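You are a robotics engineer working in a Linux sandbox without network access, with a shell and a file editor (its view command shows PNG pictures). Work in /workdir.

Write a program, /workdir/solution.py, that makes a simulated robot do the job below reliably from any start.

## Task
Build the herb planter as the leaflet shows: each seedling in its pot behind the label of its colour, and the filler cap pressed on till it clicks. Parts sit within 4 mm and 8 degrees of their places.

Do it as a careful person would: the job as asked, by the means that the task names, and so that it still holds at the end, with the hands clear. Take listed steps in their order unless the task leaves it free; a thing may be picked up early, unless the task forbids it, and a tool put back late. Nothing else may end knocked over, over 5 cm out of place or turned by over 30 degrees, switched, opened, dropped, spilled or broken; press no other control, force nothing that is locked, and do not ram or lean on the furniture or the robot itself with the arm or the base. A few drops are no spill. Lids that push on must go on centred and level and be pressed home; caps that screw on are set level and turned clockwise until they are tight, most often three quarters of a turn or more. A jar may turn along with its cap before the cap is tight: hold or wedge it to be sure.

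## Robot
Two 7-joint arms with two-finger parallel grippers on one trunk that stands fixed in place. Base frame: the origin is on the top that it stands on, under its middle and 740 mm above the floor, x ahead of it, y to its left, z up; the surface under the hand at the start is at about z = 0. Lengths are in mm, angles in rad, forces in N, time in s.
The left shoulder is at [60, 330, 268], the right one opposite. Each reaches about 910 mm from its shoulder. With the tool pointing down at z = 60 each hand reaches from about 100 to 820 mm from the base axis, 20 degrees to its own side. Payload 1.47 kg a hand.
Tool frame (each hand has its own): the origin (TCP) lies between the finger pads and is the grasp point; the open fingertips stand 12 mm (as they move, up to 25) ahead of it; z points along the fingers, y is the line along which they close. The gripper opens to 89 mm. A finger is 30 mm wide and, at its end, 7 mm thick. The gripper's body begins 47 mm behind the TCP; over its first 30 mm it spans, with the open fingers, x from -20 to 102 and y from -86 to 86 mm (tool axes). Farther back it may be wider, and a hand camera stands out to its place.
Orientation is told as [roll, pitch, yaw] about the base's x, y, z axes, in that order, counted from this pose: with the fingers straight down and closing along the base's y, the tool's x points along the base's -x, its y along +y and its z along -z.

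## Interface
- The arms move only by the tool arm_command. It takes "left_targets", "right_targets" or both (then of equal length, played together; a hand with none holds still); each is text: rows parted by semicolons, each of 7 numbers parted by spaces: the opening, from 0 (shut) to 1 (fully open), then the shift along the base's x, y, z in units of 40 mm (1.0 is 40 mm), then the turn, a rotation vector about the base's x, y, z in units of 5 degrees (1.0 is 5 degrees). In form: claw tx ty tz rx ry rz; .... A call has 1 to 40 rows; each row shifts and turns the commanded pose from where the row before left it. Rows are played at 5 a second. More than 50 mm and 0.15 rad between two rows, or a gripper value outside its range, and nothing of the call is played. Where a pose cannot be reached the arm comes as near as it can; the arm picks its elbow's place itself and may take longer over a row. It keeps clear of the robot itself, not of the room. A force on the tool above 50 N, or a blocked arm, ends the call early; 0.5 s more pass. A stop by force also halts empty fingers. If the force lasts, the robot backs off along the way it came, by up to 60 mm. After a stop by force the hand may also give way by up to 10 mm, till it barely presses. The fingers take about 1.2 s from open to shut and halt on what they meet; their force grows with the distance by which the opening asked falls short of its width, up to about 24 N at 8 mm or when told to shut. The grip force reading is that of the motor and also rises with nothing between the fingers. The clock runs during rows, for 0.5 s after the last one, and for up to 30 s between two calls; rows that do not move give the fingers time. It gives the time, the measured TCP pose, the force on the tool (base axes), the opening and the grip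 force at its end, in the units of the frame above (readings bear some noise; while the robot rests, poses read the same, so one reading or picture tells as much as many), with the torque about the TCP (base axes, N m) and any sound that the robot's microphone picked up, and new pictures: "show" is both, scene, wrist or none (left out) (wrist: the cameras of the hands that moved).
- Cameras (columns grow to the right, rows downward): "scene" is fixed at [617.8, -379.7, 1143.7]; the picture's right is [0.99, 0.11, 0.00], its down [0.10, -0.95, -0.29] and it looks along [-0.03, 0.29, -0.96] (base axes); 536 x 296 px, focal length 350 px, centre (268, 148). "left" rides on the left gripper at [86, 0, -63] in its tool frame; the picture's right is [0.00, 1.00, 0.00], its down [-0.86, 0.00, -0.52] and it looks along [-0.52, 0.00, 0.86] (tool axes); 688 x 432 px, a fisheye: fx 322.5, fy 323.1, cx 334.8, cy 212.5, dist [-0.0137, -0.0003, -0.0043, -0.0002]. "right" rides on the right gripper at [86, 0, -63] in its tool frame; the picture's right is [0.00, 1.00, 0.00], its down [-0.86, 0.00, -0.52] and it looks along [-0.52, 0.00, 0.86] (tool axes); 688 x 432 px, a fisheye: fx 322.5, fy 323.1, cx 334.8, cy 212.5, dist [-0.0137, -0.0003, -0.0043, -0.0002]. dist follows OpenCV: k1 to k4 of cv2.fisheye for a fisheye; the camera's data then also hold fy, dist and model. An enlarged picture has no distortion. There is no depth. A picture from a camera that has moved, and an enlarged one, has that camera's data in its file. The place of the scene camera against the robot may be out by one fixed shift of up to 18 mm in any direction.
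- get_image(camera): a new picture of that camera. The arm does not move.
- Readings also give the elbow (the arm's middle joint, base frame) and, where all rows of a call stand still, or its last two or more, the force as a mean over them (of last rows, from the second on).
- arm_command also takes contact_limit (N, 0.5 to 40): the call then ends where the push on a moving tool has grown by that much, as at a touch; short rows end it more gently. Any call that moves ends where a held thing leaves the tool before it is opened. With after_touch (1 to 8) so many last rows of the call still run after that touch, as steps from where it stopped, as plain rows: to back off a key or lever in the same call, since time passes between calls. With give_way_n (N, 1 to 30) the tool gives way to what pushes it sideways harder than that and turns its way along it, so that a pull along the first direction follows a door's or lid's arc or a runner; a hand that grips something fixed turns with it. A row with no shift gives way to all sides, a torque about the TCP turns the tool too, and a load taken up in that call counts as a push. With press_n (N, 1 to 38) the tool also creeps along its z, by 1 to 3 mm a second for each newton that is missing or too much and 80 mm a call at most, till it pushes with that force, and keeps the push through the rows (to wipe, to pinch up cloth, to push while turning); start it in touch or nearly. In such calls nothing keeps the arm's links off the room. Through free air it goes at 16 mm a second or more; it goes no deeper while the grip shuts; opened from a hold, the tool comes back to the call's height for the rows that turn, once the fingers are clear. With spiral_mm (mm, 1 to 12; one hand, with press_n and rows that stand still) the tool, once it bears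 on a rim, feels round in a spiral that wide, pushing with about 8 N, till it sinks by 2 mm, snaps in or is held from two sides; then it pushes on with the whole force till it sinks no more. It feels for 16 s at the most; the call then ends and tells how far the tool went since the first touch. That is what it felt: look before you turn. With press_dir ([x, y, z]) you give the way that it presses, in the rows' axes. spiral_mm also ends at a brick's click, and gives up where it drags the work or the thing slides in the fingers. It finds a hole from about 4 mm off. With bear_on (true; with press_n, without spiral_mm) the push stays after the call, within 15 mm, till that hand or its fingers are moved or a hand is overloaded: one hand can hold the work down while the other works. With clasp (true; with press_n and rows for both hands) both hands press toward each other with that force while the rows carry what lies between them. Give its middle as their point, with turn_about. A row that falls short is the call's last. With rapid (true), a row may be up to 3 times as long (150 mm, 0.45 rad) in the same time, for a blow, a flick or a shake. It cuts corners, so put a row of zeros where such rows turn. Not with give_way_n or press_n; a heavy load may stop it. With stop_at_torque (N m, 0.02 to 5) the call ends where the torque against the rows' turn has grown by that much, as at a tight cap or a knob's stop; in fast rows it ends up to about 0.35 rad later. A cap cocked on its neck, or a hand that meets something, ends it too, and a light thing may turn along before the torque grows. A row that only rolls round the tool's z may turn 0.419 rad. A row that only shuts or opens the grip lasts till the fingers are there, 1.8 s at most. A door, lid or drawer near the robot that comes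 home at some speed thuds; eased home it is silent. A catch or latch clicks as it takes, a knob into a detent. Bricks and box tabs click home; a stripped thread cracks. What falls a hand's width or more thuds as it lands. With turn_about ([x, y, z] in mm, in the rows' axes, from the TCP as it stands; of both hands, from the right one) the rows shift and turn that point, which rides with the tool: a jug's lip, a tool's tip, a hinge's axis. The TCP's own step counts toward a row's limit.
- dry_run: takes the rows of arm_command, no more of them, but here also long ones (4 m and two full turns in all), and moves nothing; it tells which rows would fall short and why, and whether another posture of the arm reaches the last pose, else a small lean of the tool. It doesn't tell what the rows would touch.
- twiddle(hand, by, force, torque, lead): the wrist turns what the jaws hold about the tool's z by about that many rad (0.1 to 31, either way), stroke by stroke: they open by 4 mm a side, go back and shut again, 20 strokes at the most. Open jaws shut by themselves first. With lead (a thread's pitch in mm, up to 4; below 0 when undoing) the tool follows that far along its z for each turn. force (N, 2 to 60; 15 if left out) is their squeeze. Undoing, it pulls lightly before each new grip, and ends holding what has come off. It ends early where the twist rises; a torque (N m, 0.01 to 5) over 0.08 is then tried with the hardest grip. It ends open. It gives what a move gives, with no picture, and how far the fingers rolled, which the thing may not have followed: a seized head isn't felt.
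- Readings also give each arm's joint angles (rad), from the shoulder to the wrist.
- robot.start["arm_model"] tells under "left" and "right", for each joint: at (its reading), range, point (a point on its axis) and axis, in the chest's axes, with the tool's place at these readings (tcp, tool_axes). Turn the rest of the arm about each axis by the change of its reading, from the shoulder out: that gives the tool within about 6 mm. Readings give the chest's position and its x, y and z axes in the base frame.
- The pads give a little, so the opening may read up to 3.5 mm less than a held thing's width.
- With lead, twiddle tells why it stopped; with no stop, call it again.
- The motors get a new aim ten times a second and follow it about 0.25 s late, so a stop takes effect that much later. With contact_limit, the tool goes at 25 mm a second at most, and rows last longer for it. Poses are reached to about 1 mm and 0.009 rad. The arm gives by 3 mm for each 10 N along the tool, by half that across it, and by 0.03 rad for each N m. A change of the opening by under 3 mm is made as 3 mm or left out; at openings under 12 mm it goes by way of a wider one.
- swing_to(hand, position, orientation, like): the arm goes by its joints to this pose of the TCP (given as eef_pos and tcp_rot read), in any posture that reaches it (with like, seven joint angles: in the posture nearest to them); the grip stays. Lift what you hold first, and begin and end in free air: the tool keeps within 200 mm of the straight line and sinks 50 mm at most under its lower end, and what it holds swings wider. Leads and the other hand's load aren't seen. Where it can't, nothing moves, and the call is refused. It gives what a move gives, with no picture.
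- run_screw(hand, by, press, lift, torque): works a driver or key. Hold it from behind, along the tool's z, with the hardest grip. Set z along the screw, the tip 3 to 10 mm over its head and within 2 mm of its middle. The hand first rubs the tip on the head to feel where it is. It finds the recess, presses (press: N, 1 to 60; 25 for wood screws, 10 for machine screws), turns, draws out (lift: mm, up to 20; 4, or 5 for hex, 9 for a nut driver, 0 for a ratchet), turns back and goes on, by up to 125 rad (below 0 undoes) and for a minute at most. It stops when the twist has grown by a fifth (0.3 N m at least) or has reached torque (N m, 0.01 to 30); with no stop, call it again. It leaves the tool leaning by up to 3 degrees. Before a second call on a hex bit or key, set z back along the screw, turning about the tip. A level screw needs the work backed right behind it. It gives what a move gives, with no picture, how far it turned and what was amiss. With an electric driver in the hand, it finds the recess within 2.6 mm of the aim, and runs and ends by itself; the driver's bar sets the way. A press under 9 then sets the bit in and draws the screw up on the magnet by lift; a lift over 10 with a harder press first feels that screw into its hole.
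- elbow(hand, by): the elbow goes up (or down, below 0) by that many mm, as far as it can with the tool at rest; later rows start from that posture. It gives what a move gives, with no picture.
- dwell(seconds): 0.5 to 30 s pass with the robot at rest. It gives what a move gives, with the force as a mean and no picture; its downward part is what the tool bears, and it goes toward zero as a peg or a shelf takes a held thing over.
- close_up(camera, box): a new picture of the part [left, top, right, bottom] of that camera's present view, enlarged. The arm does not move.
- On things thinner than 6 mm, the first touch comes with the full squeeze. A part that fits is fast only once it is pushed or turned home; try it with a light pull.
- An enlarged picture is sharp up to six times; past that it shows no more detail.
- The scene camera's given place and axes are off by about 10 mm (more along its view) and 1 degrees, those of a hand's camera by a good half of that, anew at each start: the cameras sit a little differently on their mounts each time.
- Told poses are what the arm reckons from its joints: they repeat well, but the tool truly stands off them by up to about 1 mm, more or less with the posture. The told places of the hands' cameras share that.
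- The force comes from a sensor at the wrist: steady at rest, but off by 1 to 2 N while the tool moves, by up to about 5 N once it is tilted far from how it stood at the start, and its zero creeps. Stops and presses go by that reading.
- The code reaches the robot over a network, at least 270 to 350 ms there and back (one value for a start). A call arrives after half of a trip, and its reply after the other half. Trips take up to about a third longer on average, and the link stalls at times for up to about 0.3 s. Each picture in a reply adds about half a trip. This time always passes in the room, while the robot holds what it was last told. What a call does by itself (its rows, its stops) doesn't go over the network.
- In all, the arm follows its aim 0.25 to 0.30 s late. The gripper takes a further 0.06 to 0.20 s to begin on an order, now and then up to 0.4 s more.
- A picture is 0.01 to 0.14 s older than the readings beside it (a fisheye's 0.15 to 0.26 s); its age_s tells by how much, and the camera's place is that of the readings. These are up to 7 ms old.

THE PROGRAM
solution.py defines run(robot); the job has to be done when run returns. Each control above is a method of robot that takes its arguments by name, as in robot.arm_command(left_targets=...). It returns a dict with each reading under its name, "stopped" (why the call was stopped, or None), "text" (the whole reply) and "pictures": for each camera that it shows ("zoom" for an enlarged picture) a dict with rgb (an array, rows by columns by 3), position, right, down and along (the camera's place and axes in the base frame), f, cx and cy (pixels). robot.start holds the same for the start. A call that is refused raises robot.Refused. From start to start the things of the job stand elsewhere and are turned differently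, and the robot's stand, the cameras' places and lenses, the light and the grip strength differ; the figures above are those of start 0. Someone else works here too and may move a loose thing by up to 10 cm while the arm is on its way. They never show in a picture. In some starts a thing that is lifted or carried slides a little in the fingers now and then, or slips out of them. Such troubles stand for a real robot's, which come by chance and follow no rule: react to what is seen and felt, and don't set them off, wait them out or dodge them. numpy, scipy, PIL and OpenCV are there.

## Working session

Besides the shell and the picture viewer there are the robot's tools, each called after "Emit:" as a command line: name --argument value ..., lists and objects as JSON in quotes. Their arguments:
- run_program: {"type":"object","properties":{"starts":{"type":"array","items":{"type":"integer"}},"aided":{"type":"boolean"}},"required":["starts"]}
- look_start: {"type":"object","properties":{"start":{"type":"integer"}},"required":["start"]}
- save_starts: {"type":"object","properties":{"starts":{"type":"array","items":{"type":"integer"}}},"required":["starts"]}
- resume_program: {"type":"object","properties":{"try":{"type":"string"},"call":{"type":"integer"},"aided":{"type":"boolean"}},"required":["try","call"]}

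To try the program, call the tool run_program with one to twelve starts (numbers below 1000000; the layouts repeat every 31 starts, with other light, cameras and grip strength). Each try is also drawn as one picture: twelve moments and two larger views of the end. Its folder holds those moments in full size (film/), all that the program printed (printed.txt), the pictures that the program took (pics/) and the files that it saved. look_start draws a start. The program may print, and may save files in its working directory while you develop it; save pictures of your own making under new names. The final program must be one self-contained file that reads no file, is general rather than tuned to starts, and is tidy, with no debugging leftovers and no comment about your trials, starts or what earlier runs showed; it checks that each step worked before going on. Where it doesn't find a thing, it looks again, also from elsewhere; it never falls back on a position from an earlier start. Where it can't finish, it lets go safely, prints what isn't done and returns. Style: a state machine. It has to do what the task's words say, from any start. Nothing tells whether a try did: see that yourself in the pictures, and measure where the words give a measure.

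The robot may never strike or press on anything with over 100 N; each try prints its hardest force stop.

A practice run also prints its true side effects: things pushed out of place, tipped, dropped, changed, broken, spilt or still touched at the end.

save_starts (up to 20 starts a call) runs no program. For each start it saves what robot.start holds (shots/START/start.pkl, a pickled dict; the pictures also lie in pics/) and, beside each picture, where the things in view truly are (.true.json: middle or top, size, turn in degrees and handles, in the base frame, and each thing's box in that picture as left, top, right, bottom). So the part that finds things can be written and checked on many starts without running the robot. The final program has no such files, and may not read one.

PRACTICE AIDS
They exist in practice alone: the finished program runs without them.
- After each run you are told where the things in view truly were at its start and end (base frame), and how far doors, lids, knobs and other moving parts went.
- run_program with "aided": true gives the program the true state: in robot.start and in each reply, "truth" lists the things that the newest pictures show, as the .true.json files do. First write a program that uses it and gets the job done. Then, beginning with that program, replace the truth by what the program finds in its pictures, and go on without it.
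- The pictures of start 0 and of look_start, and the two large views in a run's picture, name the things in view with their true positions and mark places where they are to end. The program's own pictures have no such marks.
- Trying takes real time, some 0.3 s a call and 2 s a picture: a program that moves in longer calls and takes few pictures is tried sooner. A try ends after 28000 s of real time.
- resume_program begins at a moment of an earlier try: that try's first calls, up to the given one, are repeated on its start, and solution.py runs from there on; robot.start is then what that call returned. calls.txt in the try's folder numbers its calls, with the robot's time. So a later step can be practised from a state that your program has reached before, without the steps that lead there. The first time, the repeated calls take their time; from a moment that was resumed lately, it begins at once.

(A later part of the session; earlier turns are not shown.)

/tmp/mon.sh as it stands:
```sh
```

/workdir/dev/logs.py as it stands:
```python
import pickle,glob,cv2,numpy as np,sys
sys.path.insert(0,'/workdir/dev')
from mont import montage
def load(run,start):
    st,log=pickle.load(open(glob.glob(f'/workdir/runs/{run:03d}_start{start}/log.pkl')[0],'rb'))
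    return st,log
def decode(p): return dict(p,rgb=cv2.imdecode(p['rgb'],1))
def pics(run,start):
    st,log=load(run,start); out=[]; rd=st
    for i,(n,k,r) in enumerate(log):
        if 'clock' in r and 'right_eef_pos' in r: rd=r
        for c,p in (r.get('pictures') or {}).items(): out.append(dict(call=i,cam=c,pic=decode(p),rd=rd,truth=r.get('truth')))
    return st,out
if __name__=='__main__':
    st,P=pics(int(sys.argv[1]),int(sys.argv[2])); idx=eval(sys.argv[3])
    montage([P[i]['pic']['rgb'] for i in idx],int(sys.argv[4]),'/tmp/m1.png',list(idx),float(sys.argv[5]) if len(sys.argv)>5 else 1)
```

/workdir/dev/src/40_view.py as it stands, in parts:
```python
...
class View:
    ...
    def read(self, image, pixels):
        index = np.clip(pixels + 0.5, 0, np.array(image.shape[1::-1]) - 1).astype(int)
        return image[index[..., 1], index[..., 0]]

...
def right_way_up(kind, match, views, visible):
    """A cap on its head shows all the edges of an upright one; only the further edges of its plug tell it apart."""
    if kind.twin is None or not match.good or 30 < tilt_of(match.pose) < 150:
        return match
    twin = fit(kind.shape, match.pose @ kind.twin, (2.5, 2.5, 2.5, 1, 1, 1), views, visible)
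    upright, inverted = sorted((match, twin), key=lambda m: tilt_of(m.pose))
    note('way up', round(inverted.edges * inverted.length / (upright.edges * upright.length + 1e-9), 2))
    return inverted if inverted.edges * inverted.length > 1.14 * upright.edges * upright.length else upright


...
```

```bash
cd /workdir/dev; sed -i 's/> 1.14 \* upright.edges/> 1.18 * upright.edges/' src/40_view.py; grep -n "1.18" src/40_view.py; ./mk.sh dev; python3 -c "import ast;ast.parse(open('/workdir/solution.py').read())"; free -m; pgrep -af mon.sh
```

```text
282:    return inverted if inverted.edges * inverted.length > 1.18 * upright.edges * upright.length else upright
               total        used        free      shared  buff/cache   available
Mem:            3984         369        3444          13         414        3615
Swap:              0           0           0
25024 bash /tmp/mon.sh
```

Emit:
run_program --starts '[55,60,56,64,65,66]'

```text
start 55: the program ran to its end; ended at 830 s after 437 calls; force stops 0; side effects: none; picture: runs/039_start55/film.png
truly, at the start (base frame, mm): glazed trough middle [406.0, -166.0, 34.0], turned -58.0 degrees; planter deck middle [438.0, 50.0, 32.0], turned -1.0 degrees; clay herb pot middle [234.0, 84.0, 30.0], turned -1.0 degrees; sweet basil seedling middle [627.0, -19.0, 44.0], turned -1.0 degrees; sweet basil label middle [697.0, -115.0, 31.0], turned -1.0 degrees; herb cloche middle [144.0, 97.0, 50.0], turned 126.0 degrees; clay herb pot middle [232.0, -11.0, 30.0], turned -1.0 degrees; red perilla seedling middle [625.0, -114.0, 44.0], turned -1.0 degrees; red perilla label middle [701.0, 75.0, 31.0], turned -1.0 degrees; herb cloche middle [122.0, -8.0, 50.0], turned -1.0 degrees; clay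 herb pot middle [230.0, -106.0, 30.0], turned -1.0 degrees; golden marjoram seedling middle [629.0, 76.0, 44.0], turned -1.0 degrees; golden marjoram label middle [699.0, -20.0, 31.0], turned -1.0 degrees; herb cloche middle [120.0, -103.0, 50.0], turned -1.0 degrees; water gauge middle [773.0, 28.0, 48.0], turned -1.0 degrees; filler cap middle [782.0, -68.0, 20.0], turned 81.0 degrees
truly, at the end (base frame, mm): glazed trough middle [430.0, -269.0, 25.0], turned 0.0 degrees; planter deck middle [430.0, -270.0, 52.0], turned 0.0 degrees; clay herb pot middle [405.0, -255.0, 42.0], turned -1.0 degrees; sweet basil seedling middle [335.0, -256.0, 60.0], turned -3.0 degrees; sweet basil label middle [335.0, -306.0, 69.0], turned 0.0 degrees; herb cloche middle [336.0, -255.0, 88.0], turned 126.0 degrees; clay herb pot middle [335.0, -255.0, 42.0], turned -1.0 degrees; red perilla seedling middle [405.0, -255.0, 60.0], turned -1.0 degrees; red perilla label middle [405.0, -308.0, 69.0], turned 0.0 degrees; herb cloche middle [405.0, -255.0, 88.0], turned 0.0 degrees; clay herb pot middle [475.0, -256.0, 42.0], turned -2.0 degrees; golden marjoram seedling middle [476.0, -257.0, 60.0], turned 0.0 degrees; golden marjoram label middle [475.0, -308.0, 69.0], turned 0.0 degrees; herb cloche middle [475.0, -256.0, 88.0], turned 0.0 degrees; water gauge middle [533.0, -244.0, 58.0], turned 0.0 degrees; filler cap middle [534.0, -292.0, 62.0], turned 110.0 degrees
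The herb planter is built.
calls 437 clock 830.1 cpu 88 MB 343 limits [(-1, -1), (-1, -1), (-1, -1)]

start 60: the program ran to its end; ended at 822 s after 446 calls; force stops 0; side effects: none; picture: runs/039_start60/film.png
truly, at the start (base frame, mm): glazed trough middle [430.0, -96.0, 35.0], turned 0.0 degrees; planter deck middle [430.0, 41.0, 32.0], turned 0.0 degrees; clay herb pot middle [225.0, 71.0, 30.0], turned 0.0 degrees; sweet basil seedling middle [620.0, -24.0, 44.0], turned 0.0 degrees; sweet basil label middle [692.0, -119.0, 31.0], turned 0.0 degrees; herb cloche middle [196.0, 154.0, 45.0], turned 88.0 degrees; clay herb pot middle [225.0, -24.0, 30.0], turned 0.0 degrees; red perilla seedling middle [620.0, -119.0, 44.0], turned 0.0 degrees; red perilla label middle [692.0, 71.0, 31.0], turned 0.0 degrees; herb cloche middle [103.0, 73.0, 50.0], turned 82.0 degrees; clay herb pot middle [225.0, -119.0, 30.0], turned 0.0 degrees; golden marjoram seedling middle [620.0, 71.0, 44.0], turned 0.0 degrees; golden marjoram label middle [692.0, -24.0, 31.0], turned 0.0 degrees; herb cloche middle [119.0, -211.0, 40.0], turned -53.0 degrees; water gauge middle [765.0, 26.0, 48.0], turned 0.0 degrees; filler cap middle [765.0, -74.0, 20.0], turned 0.0 degrees
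truly, at the end (base frame, mm): glazed trough middle [426.0, -278.0, 25.0], turned 0.0 degrees; planter deck middle [426.0, -279.0, 52.0], turned 0.0 degrees; clay herb pot middle [332.0, -265.0, 42.0], turned -3.0 degrees; sweet basil seedling middle [332.0, -266.0, 60.0], turned 0.0 degrees; sweet basil label middle [331.0, -317.0, 69.0], turned 0.0 degrees; herb cloche middle [401.0, -265.0, 88.0], turned 88.0 degrees; clay herb pot middle [401.0, -265.0, 42.0], turned 0.0 degrees; red perilla seedling middle [400.0, -266.0, 60.0], turned -1.0 degrees; red perilla label middle [402.0, -316.0, 69.0], turned 0.0 degrees; herb cloche middle [333.0, -265.0, 88.0], turned 82.0 degrees; clay herb pot middle [471.0, -264.0, 42.0], turned 0.0 degrees; golden marjoram seedling middle [471.0, -264.0, 60.0], turned 1.0 degrees; golden marjoram label middle [471.0, -317.0, 69.0], turned 0.0 degrees; herb cloche middle [471.0, -264.0, 88.0], turned -53.0 degrees; water gauge middle [530.0, -252.0, 58.0], turned 0.0 degrees; filler cap middle [530.0, -300.0, 62.0], turned -45.0 degrees
The herb planter is built.
calls 446 clock 821.8 cpu 86 MB 332 limits [(-1, -1), (-1, -1), (-1, -1)]

start 56: the program ran to its end; ended at 911 s after 467 calls; force stops 0; side effects: none; picture: runs/039_start56/film.png
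truly, at the start (base frame, mm): glazed trough middle [430.0, -96.0, 35.0], turned 0.0 degrees; planter deck middle [430.0, 41.0, 32.0], turned 0.0 degrees; clay herb pot middle [225.0, 71.0, 30.0], turned 0.0 degrees; sweet basil seedling middle [638.0, -27.0, 44.0], turned -7.0 degrees; sweet basil label middle [692.0, -119.0, 31.0], turned 0.0 degrees; herb cloche middle [125.0, 186.0, 30.0], turned 134.0 degrees; clay herb pot middle [225.0, -24.0, 30.0], turned 0.0 degrees; red perilla seedling middle [620.0, -119.0, 44.0], turned 0.0 degrees; red perilla label middle [692.0, 71.0, 31.0], turned 0.0 degrees; herb cloche middle [38.0, 139.0, 44.0], turned 176.0 degrees; clay herb pot middle [225.0, -119.0, 30.0], turned 0.0 degrees; golden marjoram seedling middle [620.0, 71.0, 44.0], turned 0.0 degrees; golden marjoram label middle [692.0, -24.0, 31.0], turned 0.0 degrees; herb cloche middle [158.0, -218.0, 40.0], turned -20.0 degrees; water gauge middle [765.0, 26.0, 48.0], turned 0.0 degrees; filler cap middle [751.0, -69.0, 20.0], turned 71.0 degrees
truly, at the end (base frame, mm): glazed trough middle [434.0, -279.0, 25.0], turned 0.0 degrees; planter deck middle [435.0, -279.0, 52.0], turned 1.0 degrees; clay herb pot middle [341.0, -266.0, 42.0], turned 1.0 degrees; sweet basil seedling middle [341.0, -267.0, 60.0], turned -5.0 degrees; sweet basil label middle [340.0, -318.0, 69.0], turned 1.0 degrees; herb cloche middle [480.0, -263.0, 88.0], turned -56.0 degrees; clay herb pot middle [409.0, -266.0, 42.0], turned 0.0 degrees; red perilla seedling middle [410.0, -266.0, 60.0], turned 1.0 degrees; red perilla label middle [410.0, -317.0, 69.0], turned 1.0 degrees; herb cloche middle [408.0, -266.0, 88.0], turned 146.0 degrees; clay herb pot middle [480.0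, -264.0, 42.0], turned 1.0 degrees; golden marjoram seedling middle [479.0, -264.0, 60.0], turned -2.0 degrees; golden marjoram label middle [480.0, -314.0, 69.0], turned 1.0 degrees; herb cloche middle [340.0, -266.0, 88.0], turned -20.0 degrees; water gauge middle [538.0, -252.0, 58.0], turned 0.0 degrees; filler cap middle [539.0, -300.0, 62.0], turned 102.0 degrees
The herb planter is built.
calls 467 clock 910.9 cpu 133 MB 341 limits [(-1, -1), (-1, -1), (-1, -1)]

start 64: the program ran to its end; ended at 798 s after 424 calls; force stops 0; side effects: none; picture: runs/039_start64/film.png
truly, at the start (base frame, mm): glazed trough middle [430.0, -96.0, 35.0], turned 0.0 degrees; planter deck middle [430.0, 41.0, 32.0], turned 0.0 degrees; clay herb pot middle [225.0, 71.0, 30.0], turned 0.0 degrees; sweet basil seedling middle [620.0, -24.0, 44.0], turned 0.0 degrees; sweet basil label middle [692.0, -119.0, 31.0], turned 0.0 degrees; herb cloche middle [114.0, 116.0, 50.0], turned -66.0 degrees; clay herb pot middle [225.0, -24.0, 30.0], turned 0.0 degrees; red perilla seedling middle [620.0, -119.0, 44.0], turned 0.0 degrees; red perilla label middle [692.0, 71.0, 31.0], turned 0.0 degrees; herb cloche middle [115.0, -24.0, 50.0], turned 0.0 degrees; clay herb pot middle [225.0, -119.0, 30.0], turned 0.0 degrees; golden marjoram seedling middle [620.0, 71.0, 44.0], turned 0.0 degrees; golden marjoram label middle [692.0, -24.0, 31.0], turned 0.0 degrees; herb cloche middle [58.0, -200.0, 40.0], turned -10.0 degrees; water gauge middle [765.0, 26.0, 48.0], turned 0.0 degrees; filler cap middle [765.0, -74.0, 20.0], turned 0.0 degrees
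truly, at the end (base frame, mm): glazed trough middle [426.0, -289.0, 25.0], turned 2.0 degrees; planter deck middle [427.0, -289.0, 52.0], turned 2.0 degrees; clay herb pot middle [402.0, -276.0, 42.0], turned 2.0 degrees; sweet basil seedling middle [332.0, -278.0, 60.0], turned 2.0 degrees; sweet basil label middle [333.0, -328.0, 69.0], turned 2.0 degrees; herb cloche middle [332.0, -277.0, 88.0], turned -66.0 degrees; clay herb pot middle [471.0, -273.0, 42.0], turned 1.0 degrees; red perilla seedling middle [402.0, -277.0, 60.0], turned 0.0 degrees; red perilla label middle [402.0, -327.0, 69.0], turned 1.0 degrees; herb cloche middle [402.0, -277.0, 88.0], turned 2.0 degrees; clay herb pot middle [332.0, -278.0, 42.0], turned 2.0 degrees; golden marjoram seedling middle [470.0, -274.0, 60.0], turned 1.0 degrees; golden marjoram label middle [473.0, -324.0, 69.0], turned 2.0 degrees; herb cloche middle [471.0, -273.0, 88.0], turned -9.0 degrees; water gauge middle [530.0, -261.0, 58.0], turned 2.0 degrees; filler cap middle [531.0, -308.0, 62.0], turned 46.0 degrees
The herb planter is built.
calls 424 clock 798.0 cpu 92 MB 327 limits [(-1, -1), (-1, -1), (-1, -1)]

start 65: the program ran to its end; ended at 888 s after 483 calls; force stops 0; side effects: none; picture: runs/039_start65/film.png
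truly, at the start (base frame, mm): glazed trough middle [430.0, -96.0, 35.0], turned 0.0 degrees; planter deck middle [430.0, 41.0, 32.0], turned 0.0 degrees; clay herb pot middle [225.0, 71.0, 30.0], turned 0.0 degrees; sweet basil seedling middle [603.0, -14.0, 44.0], turned -27.0 degrees; sweet basil label middle [692.0, -119.0, 31.0], turned 0.0 degrees; herb cloche middle [138.0, 101.0, 50.0], turned 4.0 degrees; clay herb pot middle [225.0, -24.0, 30.0], turned 0.0 degrees; red perilla seedling middle [620.0, -119.0, 44.0], turned 0.0 degrees; red perilla label middle [692.0, 71.0, 31.0], turned 0.0 degrees; herb cloche middle [115.0, -24.0, 50.0], turned 0.0 degrees; clay herb pot middle [225.0, -119.0, 30.0], turned 0.0 degrees; golden marjoram seedling middle [620.0, 71.0, 44.0], turned 0.0 degrees; golden marjoram label middle [692.0, -24.0, 31.0], turned 0.0 degrees; herb cloche middle [115.0, -119.0, 50.0], turned 0.0 degrees; water gauge middle [765.0, 26.0, 48.0], turned 0.0 degrees; filler cap middle [779.0, -73.0, 20.0], turned -54.0 degrees
truly, at the end (base frame, mm): glazed trough middle [433.0, -280.0, 25.0], turned 0.0 degrees; planter deck middle [434.0, -280.0, 52.0], turned 0.0 degrees; clay herb pot middle [339.0, -266.0, 42.0], turned 0.0 degrees; sweet basil seedling middle [340.0, -267.0, 60.0], turned -26.0 degrees; sweet basil label middle [339.0, -318.0, 69.0], turned -180.0 degrees; herb cloche middle [340.0, -267.0, 88.0], turned -1.0 degrees; clay herb pot middle [409.0, -266.0, 42.0], turned 0.0 degrees; red perilla seedling middle [409.0, -266.0, 60.0], turned 3.0 degrees; red perilla label middle [409.0, -316.0, 69.0], turned 0.0 degrees; herb cloche middle [410.0, -266.0, 88.0], turned 0.0 degrees; clay herb pot middle [480.0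, -266.0, 42.0], turned 0.0 degrees; golden marjoram seedling middle [479.0, -267.0, 60.0], turned 0.0 degrees; golden marjoram label middle [479.0, -318.0, 69.0], turned 0.0 degrees; herb cloche middle [481.0, -267.0, 88.0], turned 1.0 degrees; water gauge middle [537.0, -253.0, 58.0], turned 0.0 degrees; filler cap middle [538.0, -301.0, 62.0], turned -114.0 degrees
The purple seedling has slipped from the fingers.
The green label has slipped from the fingers.
The herb planter is built.
calls 483 clock 888.0 cpu 95 MB 340 limits [(-1, -1), (-1, -1), (-1, -1)]

start 66: the program ran to its end; ended at 780 s after 422 calls; force stops 0; side effects: none; picture: runs/039_start66/film.png
truly, at the start (base frame, mm): glazed trough middle [416.0, -184.0, 34.0], turned -83.0 degrees; planter deck middle [430.0, 41.0, 32.0], turned 0.0 degrees; clay herb pot middle [225.0, 71.0, 30.0], turned 0.0 degrees; sweet basil seedling middle [620.0, -24.0, 44.0], turned 0.0 degrees; sweet basil label middle [692.0, -119.0, 31.0], turned 0.0 degrees; herb cloche middle [115.0, 71.0, 50.0], turned 0.0 degrees; clay herb pot middle [225.0, -24.0, 30.0], turned 0.0 degrees; red perilla seedling middle [620.0, -119.0, 44.0], turned 0.0 degrees; red perilla label middle [692.0, 71.0, 31.0], turned 0.0 degrees; herb cloche middle [75.0, 152.0, 45.0], turned 83.0 degrees; clay herb pot middle [225.0, -119.0, 30.0], turned 0.0 degrees; golden marjoram seedling middle [635.0, 86.0, 44.0], turned -165.0 degrees; golden marjoram label middle [692.0, -24.0, 31.0], turned 0.0 degrees; herb cloche middle [115.0, -119.0, 50.0], turned 0.0 degrees; water gauge middle [765.0, 26.0, 48.0], turned 0.0 degrees; filler cap middle [765.0, -74.0, 20.0], turned 0.0 degrees
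truly, at the end (base frame, mm): glazed trough middle [423.0, -279.0, 25.0], turned 180.0 degrees; planter deck middle [424.0, -279.0, 52.0], turned 0.0 degrees; clay herb pot middle [330.0, -264.0, 42.0], turned -1.0 degrees; sweet basil seedling middle [330.0, -264.0, 60.0], turned -1.0 degrees; sweet basil label middle [329.0, -316.0, 69.0], turned 0.0 degrees; herb cloche middle [330.0, -265.0, 88.0], turned 0.0 degrees; clay herb pot middle [400.0, -265.0, 42.0], turned 0.0 degrees; red perilla seedling middle [400.0, -265.0, 60.0], turned -1.0 degrees; red perilla label middle [399.0, -314.0, 69.0], turned 0.0 degrees; herb cloche middle [470.0, -266.0, 88.0], turned 83.0 degrees; clay herb pot middle [469.0, -265.0, 42.0], turned -1.0 degrees; golden marjoram seedling middle [468.0, -265.0, 60.0], turned -167.0 degrees; golden marjoram label middle [469.0, -315.0, 69.0], turned 0.0 degrees; herb cloche middle [399.0, -265.0, 88.0], turned -3.0 degrees; water gauge middle [528.0, -252.0, 58.0], turned -1.0 degrees; filler cap middle [528.0, -301.0, 62.0], turned -3.0 degrees
The herb planter is built.
calls 422 clock 779.8 cpu 82 MB 337 limits [(-1, -1), (-1, -1), (-1, -1)]
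```

```bash
cd /workdir/dev; for s in 55 60 56 64 65 66; do echo == $s; awk '/> inspect/{f=1} /> choose/{f=0} f' ../runs/039_start$s/trace.txt | grep -E "check|way up" | cut -c1-130; grep -c check_again ../runs/039_start$s/trace.txt; done
```

```text
== 55
[158  311s p48] check pot (0.9 0.7 0.3) r(0.2 -0.8 -0.0) off 0.9 E0.72 C0.87 
[158  311s p48] check pot (0.7 1.0 0.4) r(0.1 -0.8 -0.0) off 1.1 E0.69 C0.82 
[158  311s p48] check pot (0.3 -0.2 0.4) r(-0.3 0.7 -0.0) off 0.7 E0.68 C0.76 
[229  440s p71] check green seedling (0.4 -0.6 0.5) r(0.0 0.1 0.0) off 0.9 E0.62 C0.85 
[229  440s p71] check purple seedling (0.2 1.2 0.4) r(0.1 0.7 0.0) off 1.3 E0.64 C0.85 
[229  440s p71] check yellow seedling (1.9 0.0 0.6) r(-0.4 -0.4 -0.0) off 1.8 E0.57 C0.64 
[436  827s p132] check cloche (0.8 0.5 0.0) r(0.0 -0.1 -0.0) off 0.8 E0.57 C0.72 
[436  827s p132] check cloche (0.8 0.9 0.4) r(-0.0 -0.3 -0.0) off 1.2 E0.62 C0.63 
[436  827s p132] check cloche (0.4 -0.3 0.7) r(-0.2 -0.4 0.0) off 0.7 E0.63 C0.61 
[436  827s p132] check green label (0.4 0.5 -0.5) r(-2.0 0.1 0.6) off 1.5 E0.51 C0.77 
[436  827s p132] check purple label (-0.3 -0.7 -0.4) r(2.6 0.1 0.2) off 1.7 E0.58 C0.61 
[436  827s p132] check yellow label (0.2 -1.0 -0.2) r(2.4 -0.8 0.4) off 1.9 E0.59 C0.70 
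[436  827s p132] check gauge (-0.2 -0.1 -0.7) r(-0.2 -0.1 0.0) off 0.8 E0.70 C0.82 
0
== 60
[171  326s p51] check pot (1.0 -0.7 -0.6) r(-0.3 -0.8 0.0) off 1.1 E0.72 C0.86 
[171  326s p51] check pot (0.7 -0.6 -0.5) r(-0.2 -0.6 0.0) off 0.8 E0.70 C0.82 
[171  326s p51] check pot (-0.1 0.2 -0.3) r(-0.0 0.5 -0.0) off 0.3 E0.71 C0.74 
[242  453s p74] check green seedling (0.9 0.1 0.3) r(-0.3 -0.5 0.0) off 0.7 E0.61 C0.82 
[242  453s p74] check purple seedling (-0.3 -0.2 0.5) r(0.2 0.0 -0.0) off 0.6 E0.61 C0.87 
[242  453s p74] check yellow seedling (0.7 -0.1 0.7) r(-0.6 0.3 -0.0) off 1.2 E0.62 C0.65 
[445  818s p132] check cloche (1.3 0.2 -0.1) r(0.0 -0.2 -0.0) off 1.1 E0.60 C0.79 
[445  818s p132] check cloche (0.3 0.6 0.4) r(0.2 -0.2 -0.0) off 0.6 E0.62 C0.65 
[445  818s p132] check cloche (0.4 0.2 0.7) r(-0.1 -0.4 0.0) off 0.8 E0.65 C0.64 
[445  818s p132] check green label (-0.3 -1.2 -0.7) r(2.4 0.2 -0.1) off 2.2 E0.50 C0.61 
[445  818s p132] check purple label (0.5 -0.3 -0.2) r(0.2 0.3 0.1) off 0.7 E0.59 C0.70 
[445  818s p132] check yellow label (0.5 -0.3 -0.4) r(2.7 -0.7 0.6) off 1.4 E0.56 C0.73 
[445  818s p132] check gauge (0.1 -0.0 -0.4) r(-0.3 -0.1 0.0) off 0.4 E0.68 C0.83 
0
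== 56
[161  315s p49] check pot (2.0 0.0 -0.5) r(-0.2 -1.4 0.0) off 1.6 E0.71 C0.86 
[161  315s p49] check pot (0.8 -0.6 -0.3) r(-0.5 -0.8 0.0) off 0.7 E0.67 C0.79 
[161  315s p49] check pot (0.2 0.7 0.2) r(-0.2 1.1 -0.0) off 1.0 E0.68 C0.76 
[232  445s p72] check green seedling (0.5 0.2 0.0) r(0.4 0.2 -0.0) off 0.7 E0.60 C0.84 
[232  445s p72] check purple seedling (1.3 0.1 0.2) r(0.1 0.4 0.0) off 1.5 E0.60 C0.86 
[232  445s p72] check yellow seedling (-0.3 -0.2 0.7) r(-0.2 0.6 0.0) off 0.7 E0.57 C0.74 
[466  908s p140] check cloche (-2.4 2.0 1.0) r(1.1 2.9 0.0) off 1.6 E0.55 C0.74 
[466  908s p140] check cloche (-1.1 1.3 0.8) r(0.7 0.5 0.0) off 1.4 E0.53 C0.61 
[466  908s p140] check cloche (1.0 0.9 1.0) r(-0.2 -0.5 0.0) off 1.6 E0.60 C0.63 
[466  908s p140] check green label (0.4 -0.5 -0.3) r(2.5 0.1 -0.4) off 1.5 E0.46 C0.67 
[466  908s p140] check purple label (0.8 -0.1 -0.1) r(2.5 -0.1 -0.2) off 1.3 E0.53 C0.58 
[466  908s p140] check yellow label (0.5 1.1 0.2) r(-2.5 -0.3 0.4) off 2.1 E0.56 C0.67 
[466  908s p140] check gauge (0.9 -0.2 0.0) r(-0.4 -0.7 0.0) off 0.4 E0.73 C0.81 
0
== 64
[157  306s p48] check pot (0.2 -0.3 -0.4) r(0.1 -0.6 -0.0) off 0.5 E0.73 C0.83 
[157  306s p48] check pot (0.5 0.2 -0.2) r(0.2 -0.4 -0.0) off 0.4 E0.71 C0.78 
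[157  306s p48] check pot (-0.4 0.8 0.0) r(-0.1 0.6 -0.0) off 0.9 E0.72 C0.72 
[228  437s p71] check green seedling (1.1 -0.3 0.1) r(-0.1 0.2 0.0) off 1.2 E0.61 C0.82 
[228  437s p71] check purple seedling (0.6 -0.8 0.4) r(-0.2 -0.1 0.0) off 1.0 E0.62 C0.83 
[228  437s p71] check yellow seedling (-0.0 -0.3 0.5) r(-0.3 -0.2 0.0) off 0.5 E0.61 C0.65 
[423  795s p129] check cloche (1.6 1.3 0.1) r(-0.1 -0.3 0.0) off 2.0 E0.58 C0.72 
[423  795s p129] check cloche (0.8 -0.5 0.3) r(0.1 -0.0 -0.0) off 1.0 E0.58 C0.63 
[423  795s p129] check cloche (1.1 0.7 0.4) r(-0.1 -0.3 0.0) off 1.3 E0.60 C0.63 
[423  795s p129] check green label (0.6 0.7 -0.6) r(-2.3 -0.4 0.1) off 1.7 E0.48 C0.80 
[423  795s p129] check purple label (-0.0 -0.3 -0.3) r(-0.1 0.2 0.0) off 0.4 E0.62 C0.62 
[423  795s p129] check yellow label (0.8 0.6 -0.4) r(-1.6 -0.2 0.3) off 1.5 E0.59 C0.69 
[423  795s p129] check gauge (0.1 0.1 -0.7) r(0.3 -0.2 -0.0) off 0.7 E0.72 C0.83 
0
== 65
[161  304s p49] check pot (1.4 -0.8 -0.5) r(-0.6 -1.3 0.0) off 1.2 E0.72 C0.88 
[161  304s p49] check pot (1.0 -0.5 -0.1) r(-0.4 -1.3 0.0) off 0.7 E0.70 C0.79 
[161  304s p49] check pot (0.3 -0.5 0.3) r(-0.5 0.5 -0.0) off 0.6 E0.69 C0.79 
[255  470s p79] check green seedling (0.5 -0.4 -0.2) r(-0.4 -0.0 0.0) off 0.6 E0.58 C0.86 
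[255  470s p79] check purple seedling (-0.2 -0.3 0.4) r(-0.7 -0.5 0.0) off 0.6 E0.58 C0.88 
[255  470s p79] check yellow seedling (-0.0 -0.4 0.6) r(-0.1 -0.1 0.0) off 0.7 E0.59 C0.70 
[482  885s p145] check cloche (1.4 -0.1 0.3) r(-0.0 0.0 0.0) off 1.5 E0.58 C0.80 
[482  885s p145] check cloche (1.4 0.2 0.5) r(-0.0 0.0 0.0) off 1.5 E0.62 C0.64 
[482  885s p145] check cloche (2.4 -0.4 0.7) r(-0.0 -0.5 -0.0) off 2.2 E0.62 C0.67 
[482  885s p145] check green label (0.6 -0.4 -0.3) r(2.7 -0.1 0.0) off 1.5 E0.49 C0.69 
[482  885s p145] check purple label (0.4 0.2 0.1) r(-0.5 0.6 0.3) off 0.7 E0.57 C0.64 
[482  885s p145] check yellow label (0.3 -0.1 -0.2) r(2.8 -0.1 0.4) off 1.2 E0.60 C0.78 
[482  885s p145] check gauge (0.3 1.5 -0.6) r(0.6 -0.6 -0.0) off 1.2 E0.69 C0.84 
0
== 66
[157  298s p48] check pot (0.9 -0.4 -0.4) r(0.0 -0.4 -0.0) off 1.0 E0.74 C0.86 
[157  298s p48] check pot (1.0 -0.1 -0.0) r(-0.2 -0.3 0.0) off 0.9 E0.72 C0.77 
[157  298s p48] check pot (0.3 -0.6 0.3) r(-0.4 0.4 -0.0) off 0.7 E0.71 C0.76 
[228  426s p71] check green seedling (0.8 1.0 0.6) r(-0.2 -0.2 0.0) off 1.5 E0.56 C0.85 
[228  426s p71] check purple seedling (0.3 0.8 0.9) r(0.5 0.4 -0.0) off 1.2 E0.64 C0.88 
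[228  426s p71] check yellow seedling (-0.6 0.1 0.9) r(-0.4 0.5 -0.0) off 1.0 E0.60 C0.78 
[421  776s p129] check cloche (-0.4 -1.7 0.2) r(-1.7 1.5 -0.0) off 0.8 E0.58 C0.81 
[421  776s p129] check cloche (0.6 -0.4 0.2) r(0.1 0.1 0.0) off 0.9 E0.63 C0.63 
[421  776s p129] check cloche (1.9 -0.1 0.4) r(-0.1 -0.4 0.0) off 1.6 E0.69 C0.64 
[421  776s p129] check green label (0.4 -0.4 -0.3) r(2.6 -0.0 -0.2) off 1.5 E0.46 C0.65 
[421  776s p129] check purple label (0.9 0.8 -0.5) r(-2.5 0.2 0.0) off 2.0 E0.56 C0.74 
[421  776s p129] check yellow label (1.0 0.6 -0.4) r(-2.4 0.2 0.2) off 1.9 E0.61 C0.78 
[421  776s p129] check gauge (1.2 0.9 -0.7) r(0.2 -0.3 -0.0) off 1.5 E0.76 C0.84 
0
```

View /workdir/runs/039_start65/film.png

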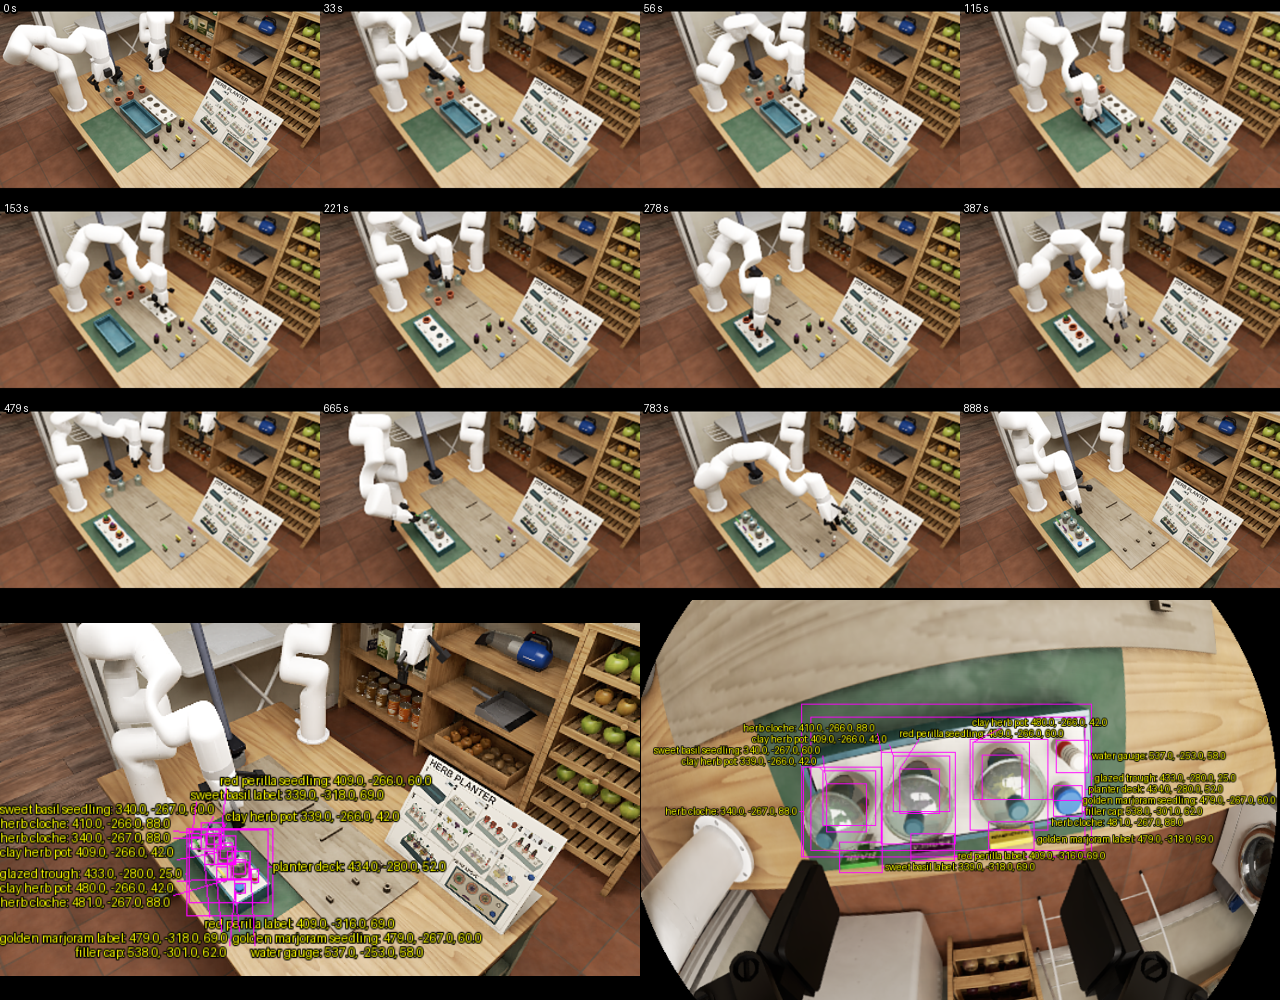

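```bash
cd /workdir/dev; ls ../runs/039_start65/pics | tail -6; python3 - <<'E'
import cv2,glob,numpy as np
fs=sorted(glob.glob('/workdir/runs/039_start65/pics/*right.png'))[-2:]
ims=[cv2.resize(cv2.imread(f)[60:340,130:560],None,fx=2.6,fy=2.6,interpolation=cv2.INTER_CUBIC) for f in fs]
cv2.imwrite('/tmp/m1.png',np.vstack(ims))
E
```

```text
517_right.json
517_right.png
530_right.json
530_right.png
533_right.json
533_right.png
```

View /tmp/m1.png

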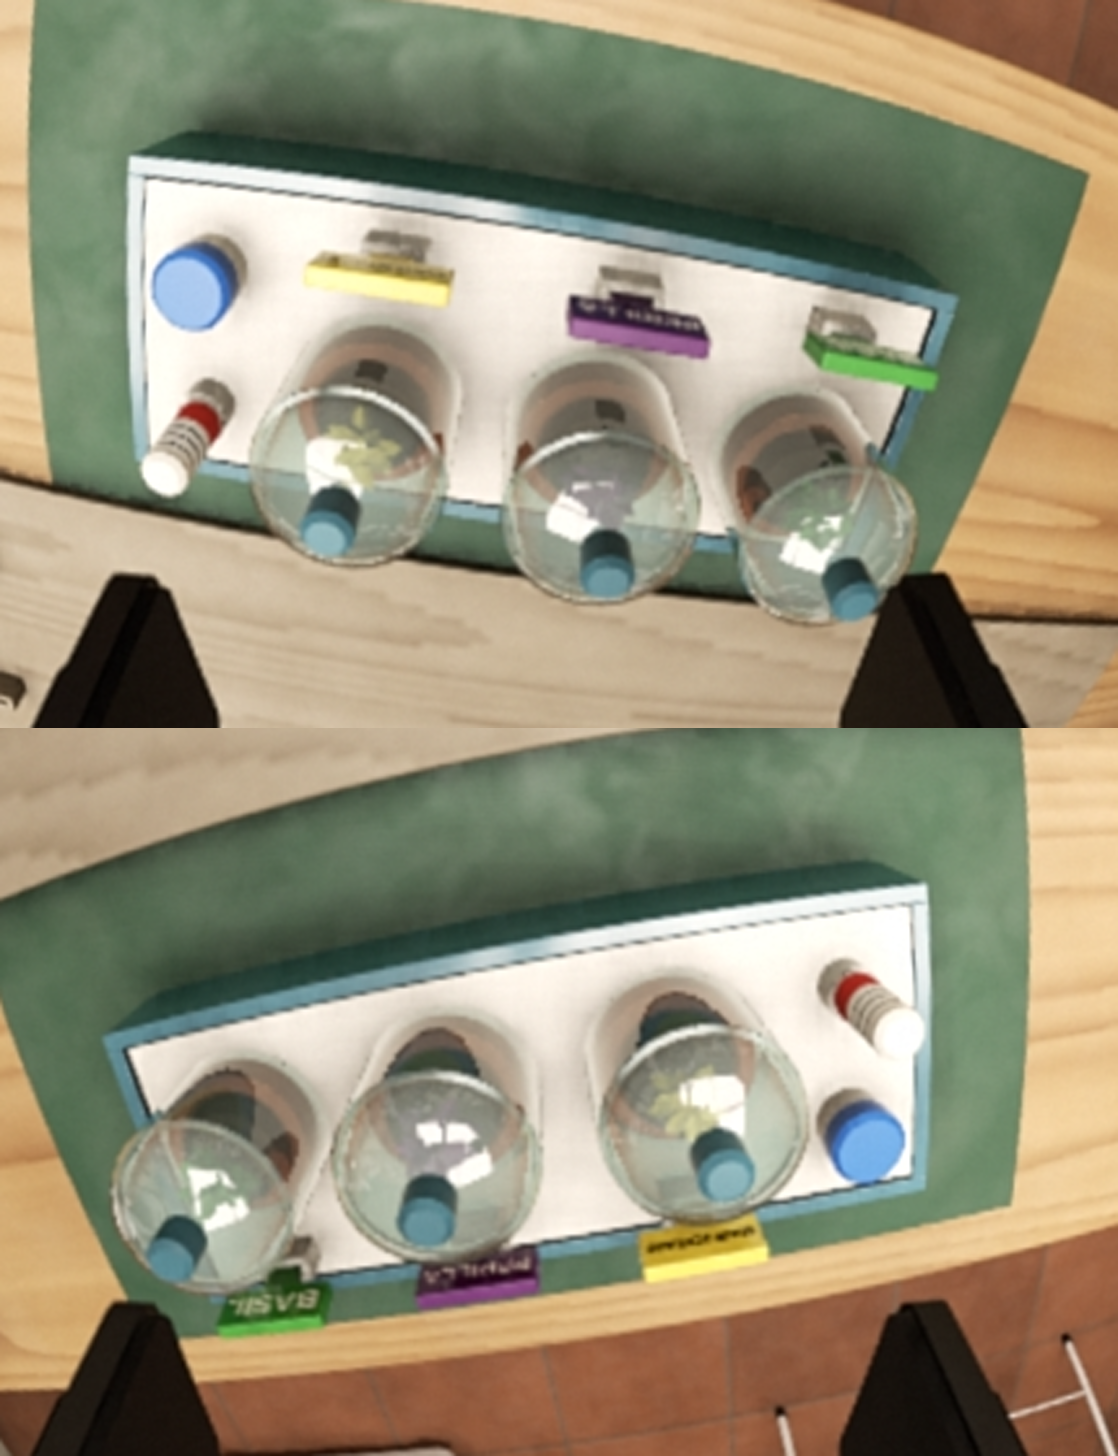

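```bash
cd /workdir/dev; cat rp.py; cat off.py; tail -60 ../runs/035_start55/calls.txt | cut -c1-200; cat ../runs/035_start55/printed.txt; ls ../runs/035_start55
```

```text
"""offline replay helpers for final-build runs (pictures only)"""
from off import *
import json,glob,os
from PIL import Image
def picture(run,i):
    f='/workdir/runs/%s/pics/%03d_right.json'%(run,i); p=json.load(open(f)); p['rgb']=np.array(Image.open(f[:-4]+'png').convert('RGB')); return p
def numbers(run): return [int(os.path.basename(f)[:3]) for f in sorted(glob.glob(f'/workdir/runs/{run}/pics/*_right.json'))]
def job_of(run,mapped=True):
    """job calibrated (and mapped) from the run's first pictures"""
    st=pickle.load(open('/workdir/shots/49/start.pkl','rb')); j=Job(FakeRobot(st)); cache=f'/tmp/rp_{run}.pkl'
    if os.path.exists(cache):
        j.arm.mount_error,j.arm.white_balance,j.mat,j.room.fixed,P=pickle.load(open(cache,'rb')); j.room.parts=[Part(j.kinds[n],*r) for n,*r in P]; return j
    V=[View(j.arm,picture(run,i)) for i in numbers(run)[1:12]]
    j.views=V[:6]; j.find_landmarks(); j.room.find_stand(j.views,j.mat); j.views=V; j.look_around=lambda *a: iter(V[6:]); j.calibrate(); j.map_parts(); del j.look_around
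    pickle.dump((j.arm.mount_error,j.arm.white_balance,j.mat,j.room.fixed,[(p.kind.name,p.pose,p.score) for p in j.room.parts]),open(cache,'wb')); return j
def view(j,run,i,opening,load=None):
    v=View(j.arm,picture(run,i),load); v.opening=opening; return v
from logs import *
import sol; from sol import *
import time
np.set_printoptions(suppress=True,precision=2,linewidth=170)
class FakeRobot:
    def __init__(s,st): s.start=st
def views_of(run,start):
    st,P=pics(run,start); arms={h:Arm(FakeRobot(st),h) for h in('left','right')}; V=[]
    for p in P:
        a=arms[p['cam']]; a.take_in(p['rd']); v=View(a,p['pic']); v.truth=p['truth']; V.append(v)
    return arms,V
def draw(view,items,visible=None):
    im=view.rgb.copy(); visible=visible or (lambda v,P:v.read(v.clear,v.project(P))>0)
    im=cv2.resize(im,None,fx=2,fy=2,interpolation=cv2.INTER_CUBIC)
    for shape,pose in items:
        o=Outline(view,shape,pose,visible)
        for u in view.project(carried(pose,o.points)): cv2.circle(im,(int(round(u[0]*2+.5)),int(round(u[1]*2+.5))),0,(255,0,255),-1)
    return im
def pr(T):
    return '(%.1f %.1f %.1f) r(%.1f %.1f %.1f)'%(*T[:3,3],*Rotation.from_matrix(T[:3,:3]).as_euler('xyz',degrees=True))
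SETS=[(7,0),(7,14),(8,2),(8,5),(8,7),(8,8),(8,10),(8,16)]
vis=lambda v,P:v.read(v.clear,v.project(P))>0
def fresh(v):
    for k in('clear','beyond_load','colours','edge_maps'): v.__dict__.pop(k,None)
def calibrated(run,start,D=[None],n=11):
    D[0]=D[0] or deck_shape()
    arms,V=views_of(run,start); C=V[:n]
    ms=[fit(D[0],shift(430,41,24),(6,6,6,1,1,2),[v],vis) for v in C]
    ok=[m.good and Outline(v,D[0],m.pose,vis).share>.5 for v,m in zip(C,ms)]
    C=[v for v,o in zip(C,ok) if o]
    m=calibrate(arms["right"],D[0],dict(zip(C,[m.pose for m,o in zip(ms,ok) if o])),vis)
    px=np.vstack([v.read(v.rgb,v.project(carried(m.pose,Outline(v,D[0],m.pose,vis).skin['white']))) for v in C]).astype(float)
    px=px[(px.max(1)<245)&(px.min(1)>150)]; w=np.median(px/px.mean(1,keepdims=True),0); arms['right'].white_balance=1/w
    for v in V: fresh(v)
    m.used=C
    return arms,V,m
def truths(V):
    T={}
    for v in V:
        for t in v.truth: T[(t['name'],tuple(t['centre']))]=t
    return list(T.values())
NAME={'basil seedling':'green seedling','perilla seedling':'purple seedling','marjoram seedling':'yellow seedling','basil label':'green label','perilla label':'purple label','marjoram label':'yellow label','pot':'pot','cloche':'cloche','gauge':'gauge','cap':'cap','trough':'trough','deck':'deck'}
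def kname(t):
    k=[v for k,v in NAME.items() if k in t['name']]; return k[0] if k else None
def err(part,T):
    c=[t for t in T if kname(t)==part.kind.name]
    if not c: return None,None
    t=min(c,key=lambda t:norm(part.middle-t['centre'])); return part.middle-t['centre'],t
import re,zlib
def traced(run,start):
    tr=open(f'/workdir/runs/{run:03d}_start{start}/trace.txt').read(); arms,V=views_of(run,start)
    m=re.search(r'calibrated.*mount \((\S+) (\S+) (\S+)\) r\((\S+) (\S+) (\S+)\) \[(.*?)\]',tr)
    if m:
        g=[float(x) for x in m.groups()[:6]]
        arms['right'].mount_error=frame(g[:3],Rotation.from_euler('xyz',g[3:],degrees=True).as_matrix()); arms['right'].white_balance=np.array([float(x) for x in m[7].split()])
    return arms,V
def snapshot(run,start,call):
    """job as it was at the last choose before that call, and all views"""
    S=pickle.load(open(f'/workdir/runs/{run:03d}_start{start}/snaps.pkl','rb')); d=pickle.loads(zlib.decompress(S[max(k for k in S if k<=call)]))
    j=Job(FakeRobot({**d['start'],**d['reading']}))
    parts = [Part(j.kinds[n], *rest) for n, *rest in d['parts']]; a, b = d['n']
    j.room.parts, j.room.lost, j.room.phantoms, j.room.fixed = parts[:a], parts[a:a + b], parts[a + b:], d['fixed']
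    for t, (i, t.tries, t.inspected, t.failed) in zip(j.steps, d['steps']): t.part = None if i is None else parts[i]
    j.mat, j.spots, j.clicked = d['mat'], d['spots'], d['clicked']
    j.arm.mount_error, j.arm.white_balance, j.arm.asked, j.arm.pose = d['mount'], d['wb'], d['asked'], d['pose']
    j.step=next((t for t in j.steps if t.part is None),None)
    st,P=pics(run,start); V=[]; keep=j.arm.reading
    for p in P:
        j.arm.take_in(p['rd']); v=View(j.arm,p['pic']); v.truth=p['truth']; V.append(v)
    j.arm.take_in(keep); j.arm.pose=d['pose']
    return j,V
def verbose():
    sol.note=lambda *a: print(*a); sol.pr=pr
372 709.0 s arm_command
373 709.4 s get_image
374 711.8 s arm_command
375 712.1 s get_image
376 714.2 s arm_command
377 716.2 s arm_command
378 718.0 s arm_command
379 718.4 s get_image
380 720.2 s arm_command
381 720.6 s get_image
382 723.9 s arm_command
383 725.6 s arm_command
384 726.0 s get_image
385 728.2 s arm_command
386 728.7 s dry_run
387 732.8 s arm_command
388 733.1 s get_image
389 733.8 s dry_run
390 738.2 s arm_command
391 738.7 s get_image
392 739.4 s dry_run
393 745.8 s arm_command
394 746.2 s get_image
395 748.1 s dry_run
396 754.5 s arm_command
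397 756.4 s arm_command
398 756.8 s get_image
399 759.1 s arm_command
400 759.4 s get_image
401 761.5 s arm_command
402 763.4 s arm_command
403 765.3 s arm_command
404 765.6 s get_image
405 767.7 s arm_command
406 768.0 s get_image
407 771.6 s arm_command
408 771.9 s get_image
409 773.8 s arm_command
410 774.1 s get_image
411 776.0 s arm_command
412 778.4 s arm_command
413 780.1 s arm_command
414 782.4 s arm_command
415 784.3 s arm_command
416 786.6 s arm_command
417 788.3 s arm_command
418 790.5 s arm_command
419 790.8 s get_image
420 793.2 s arm_command
421 796.5 s arm_command
422 798.6 s arm_command
423 800.4 s arm_command
424 802.4 s arm_command
425 804.3 s arm_command
426 806.3 s arm_command
427 808.2 s arm_command
428 810.0 s arm_command
429 811.9 s arm_command
430 814.1 s arm_command
431 816.1 s arm_command
The cap has slipped from the fingers.
Cannot go on: the cap did not click
Not done: the cap's click
calls.txt
film
film.png
pics
printed.txt
solution.py
```

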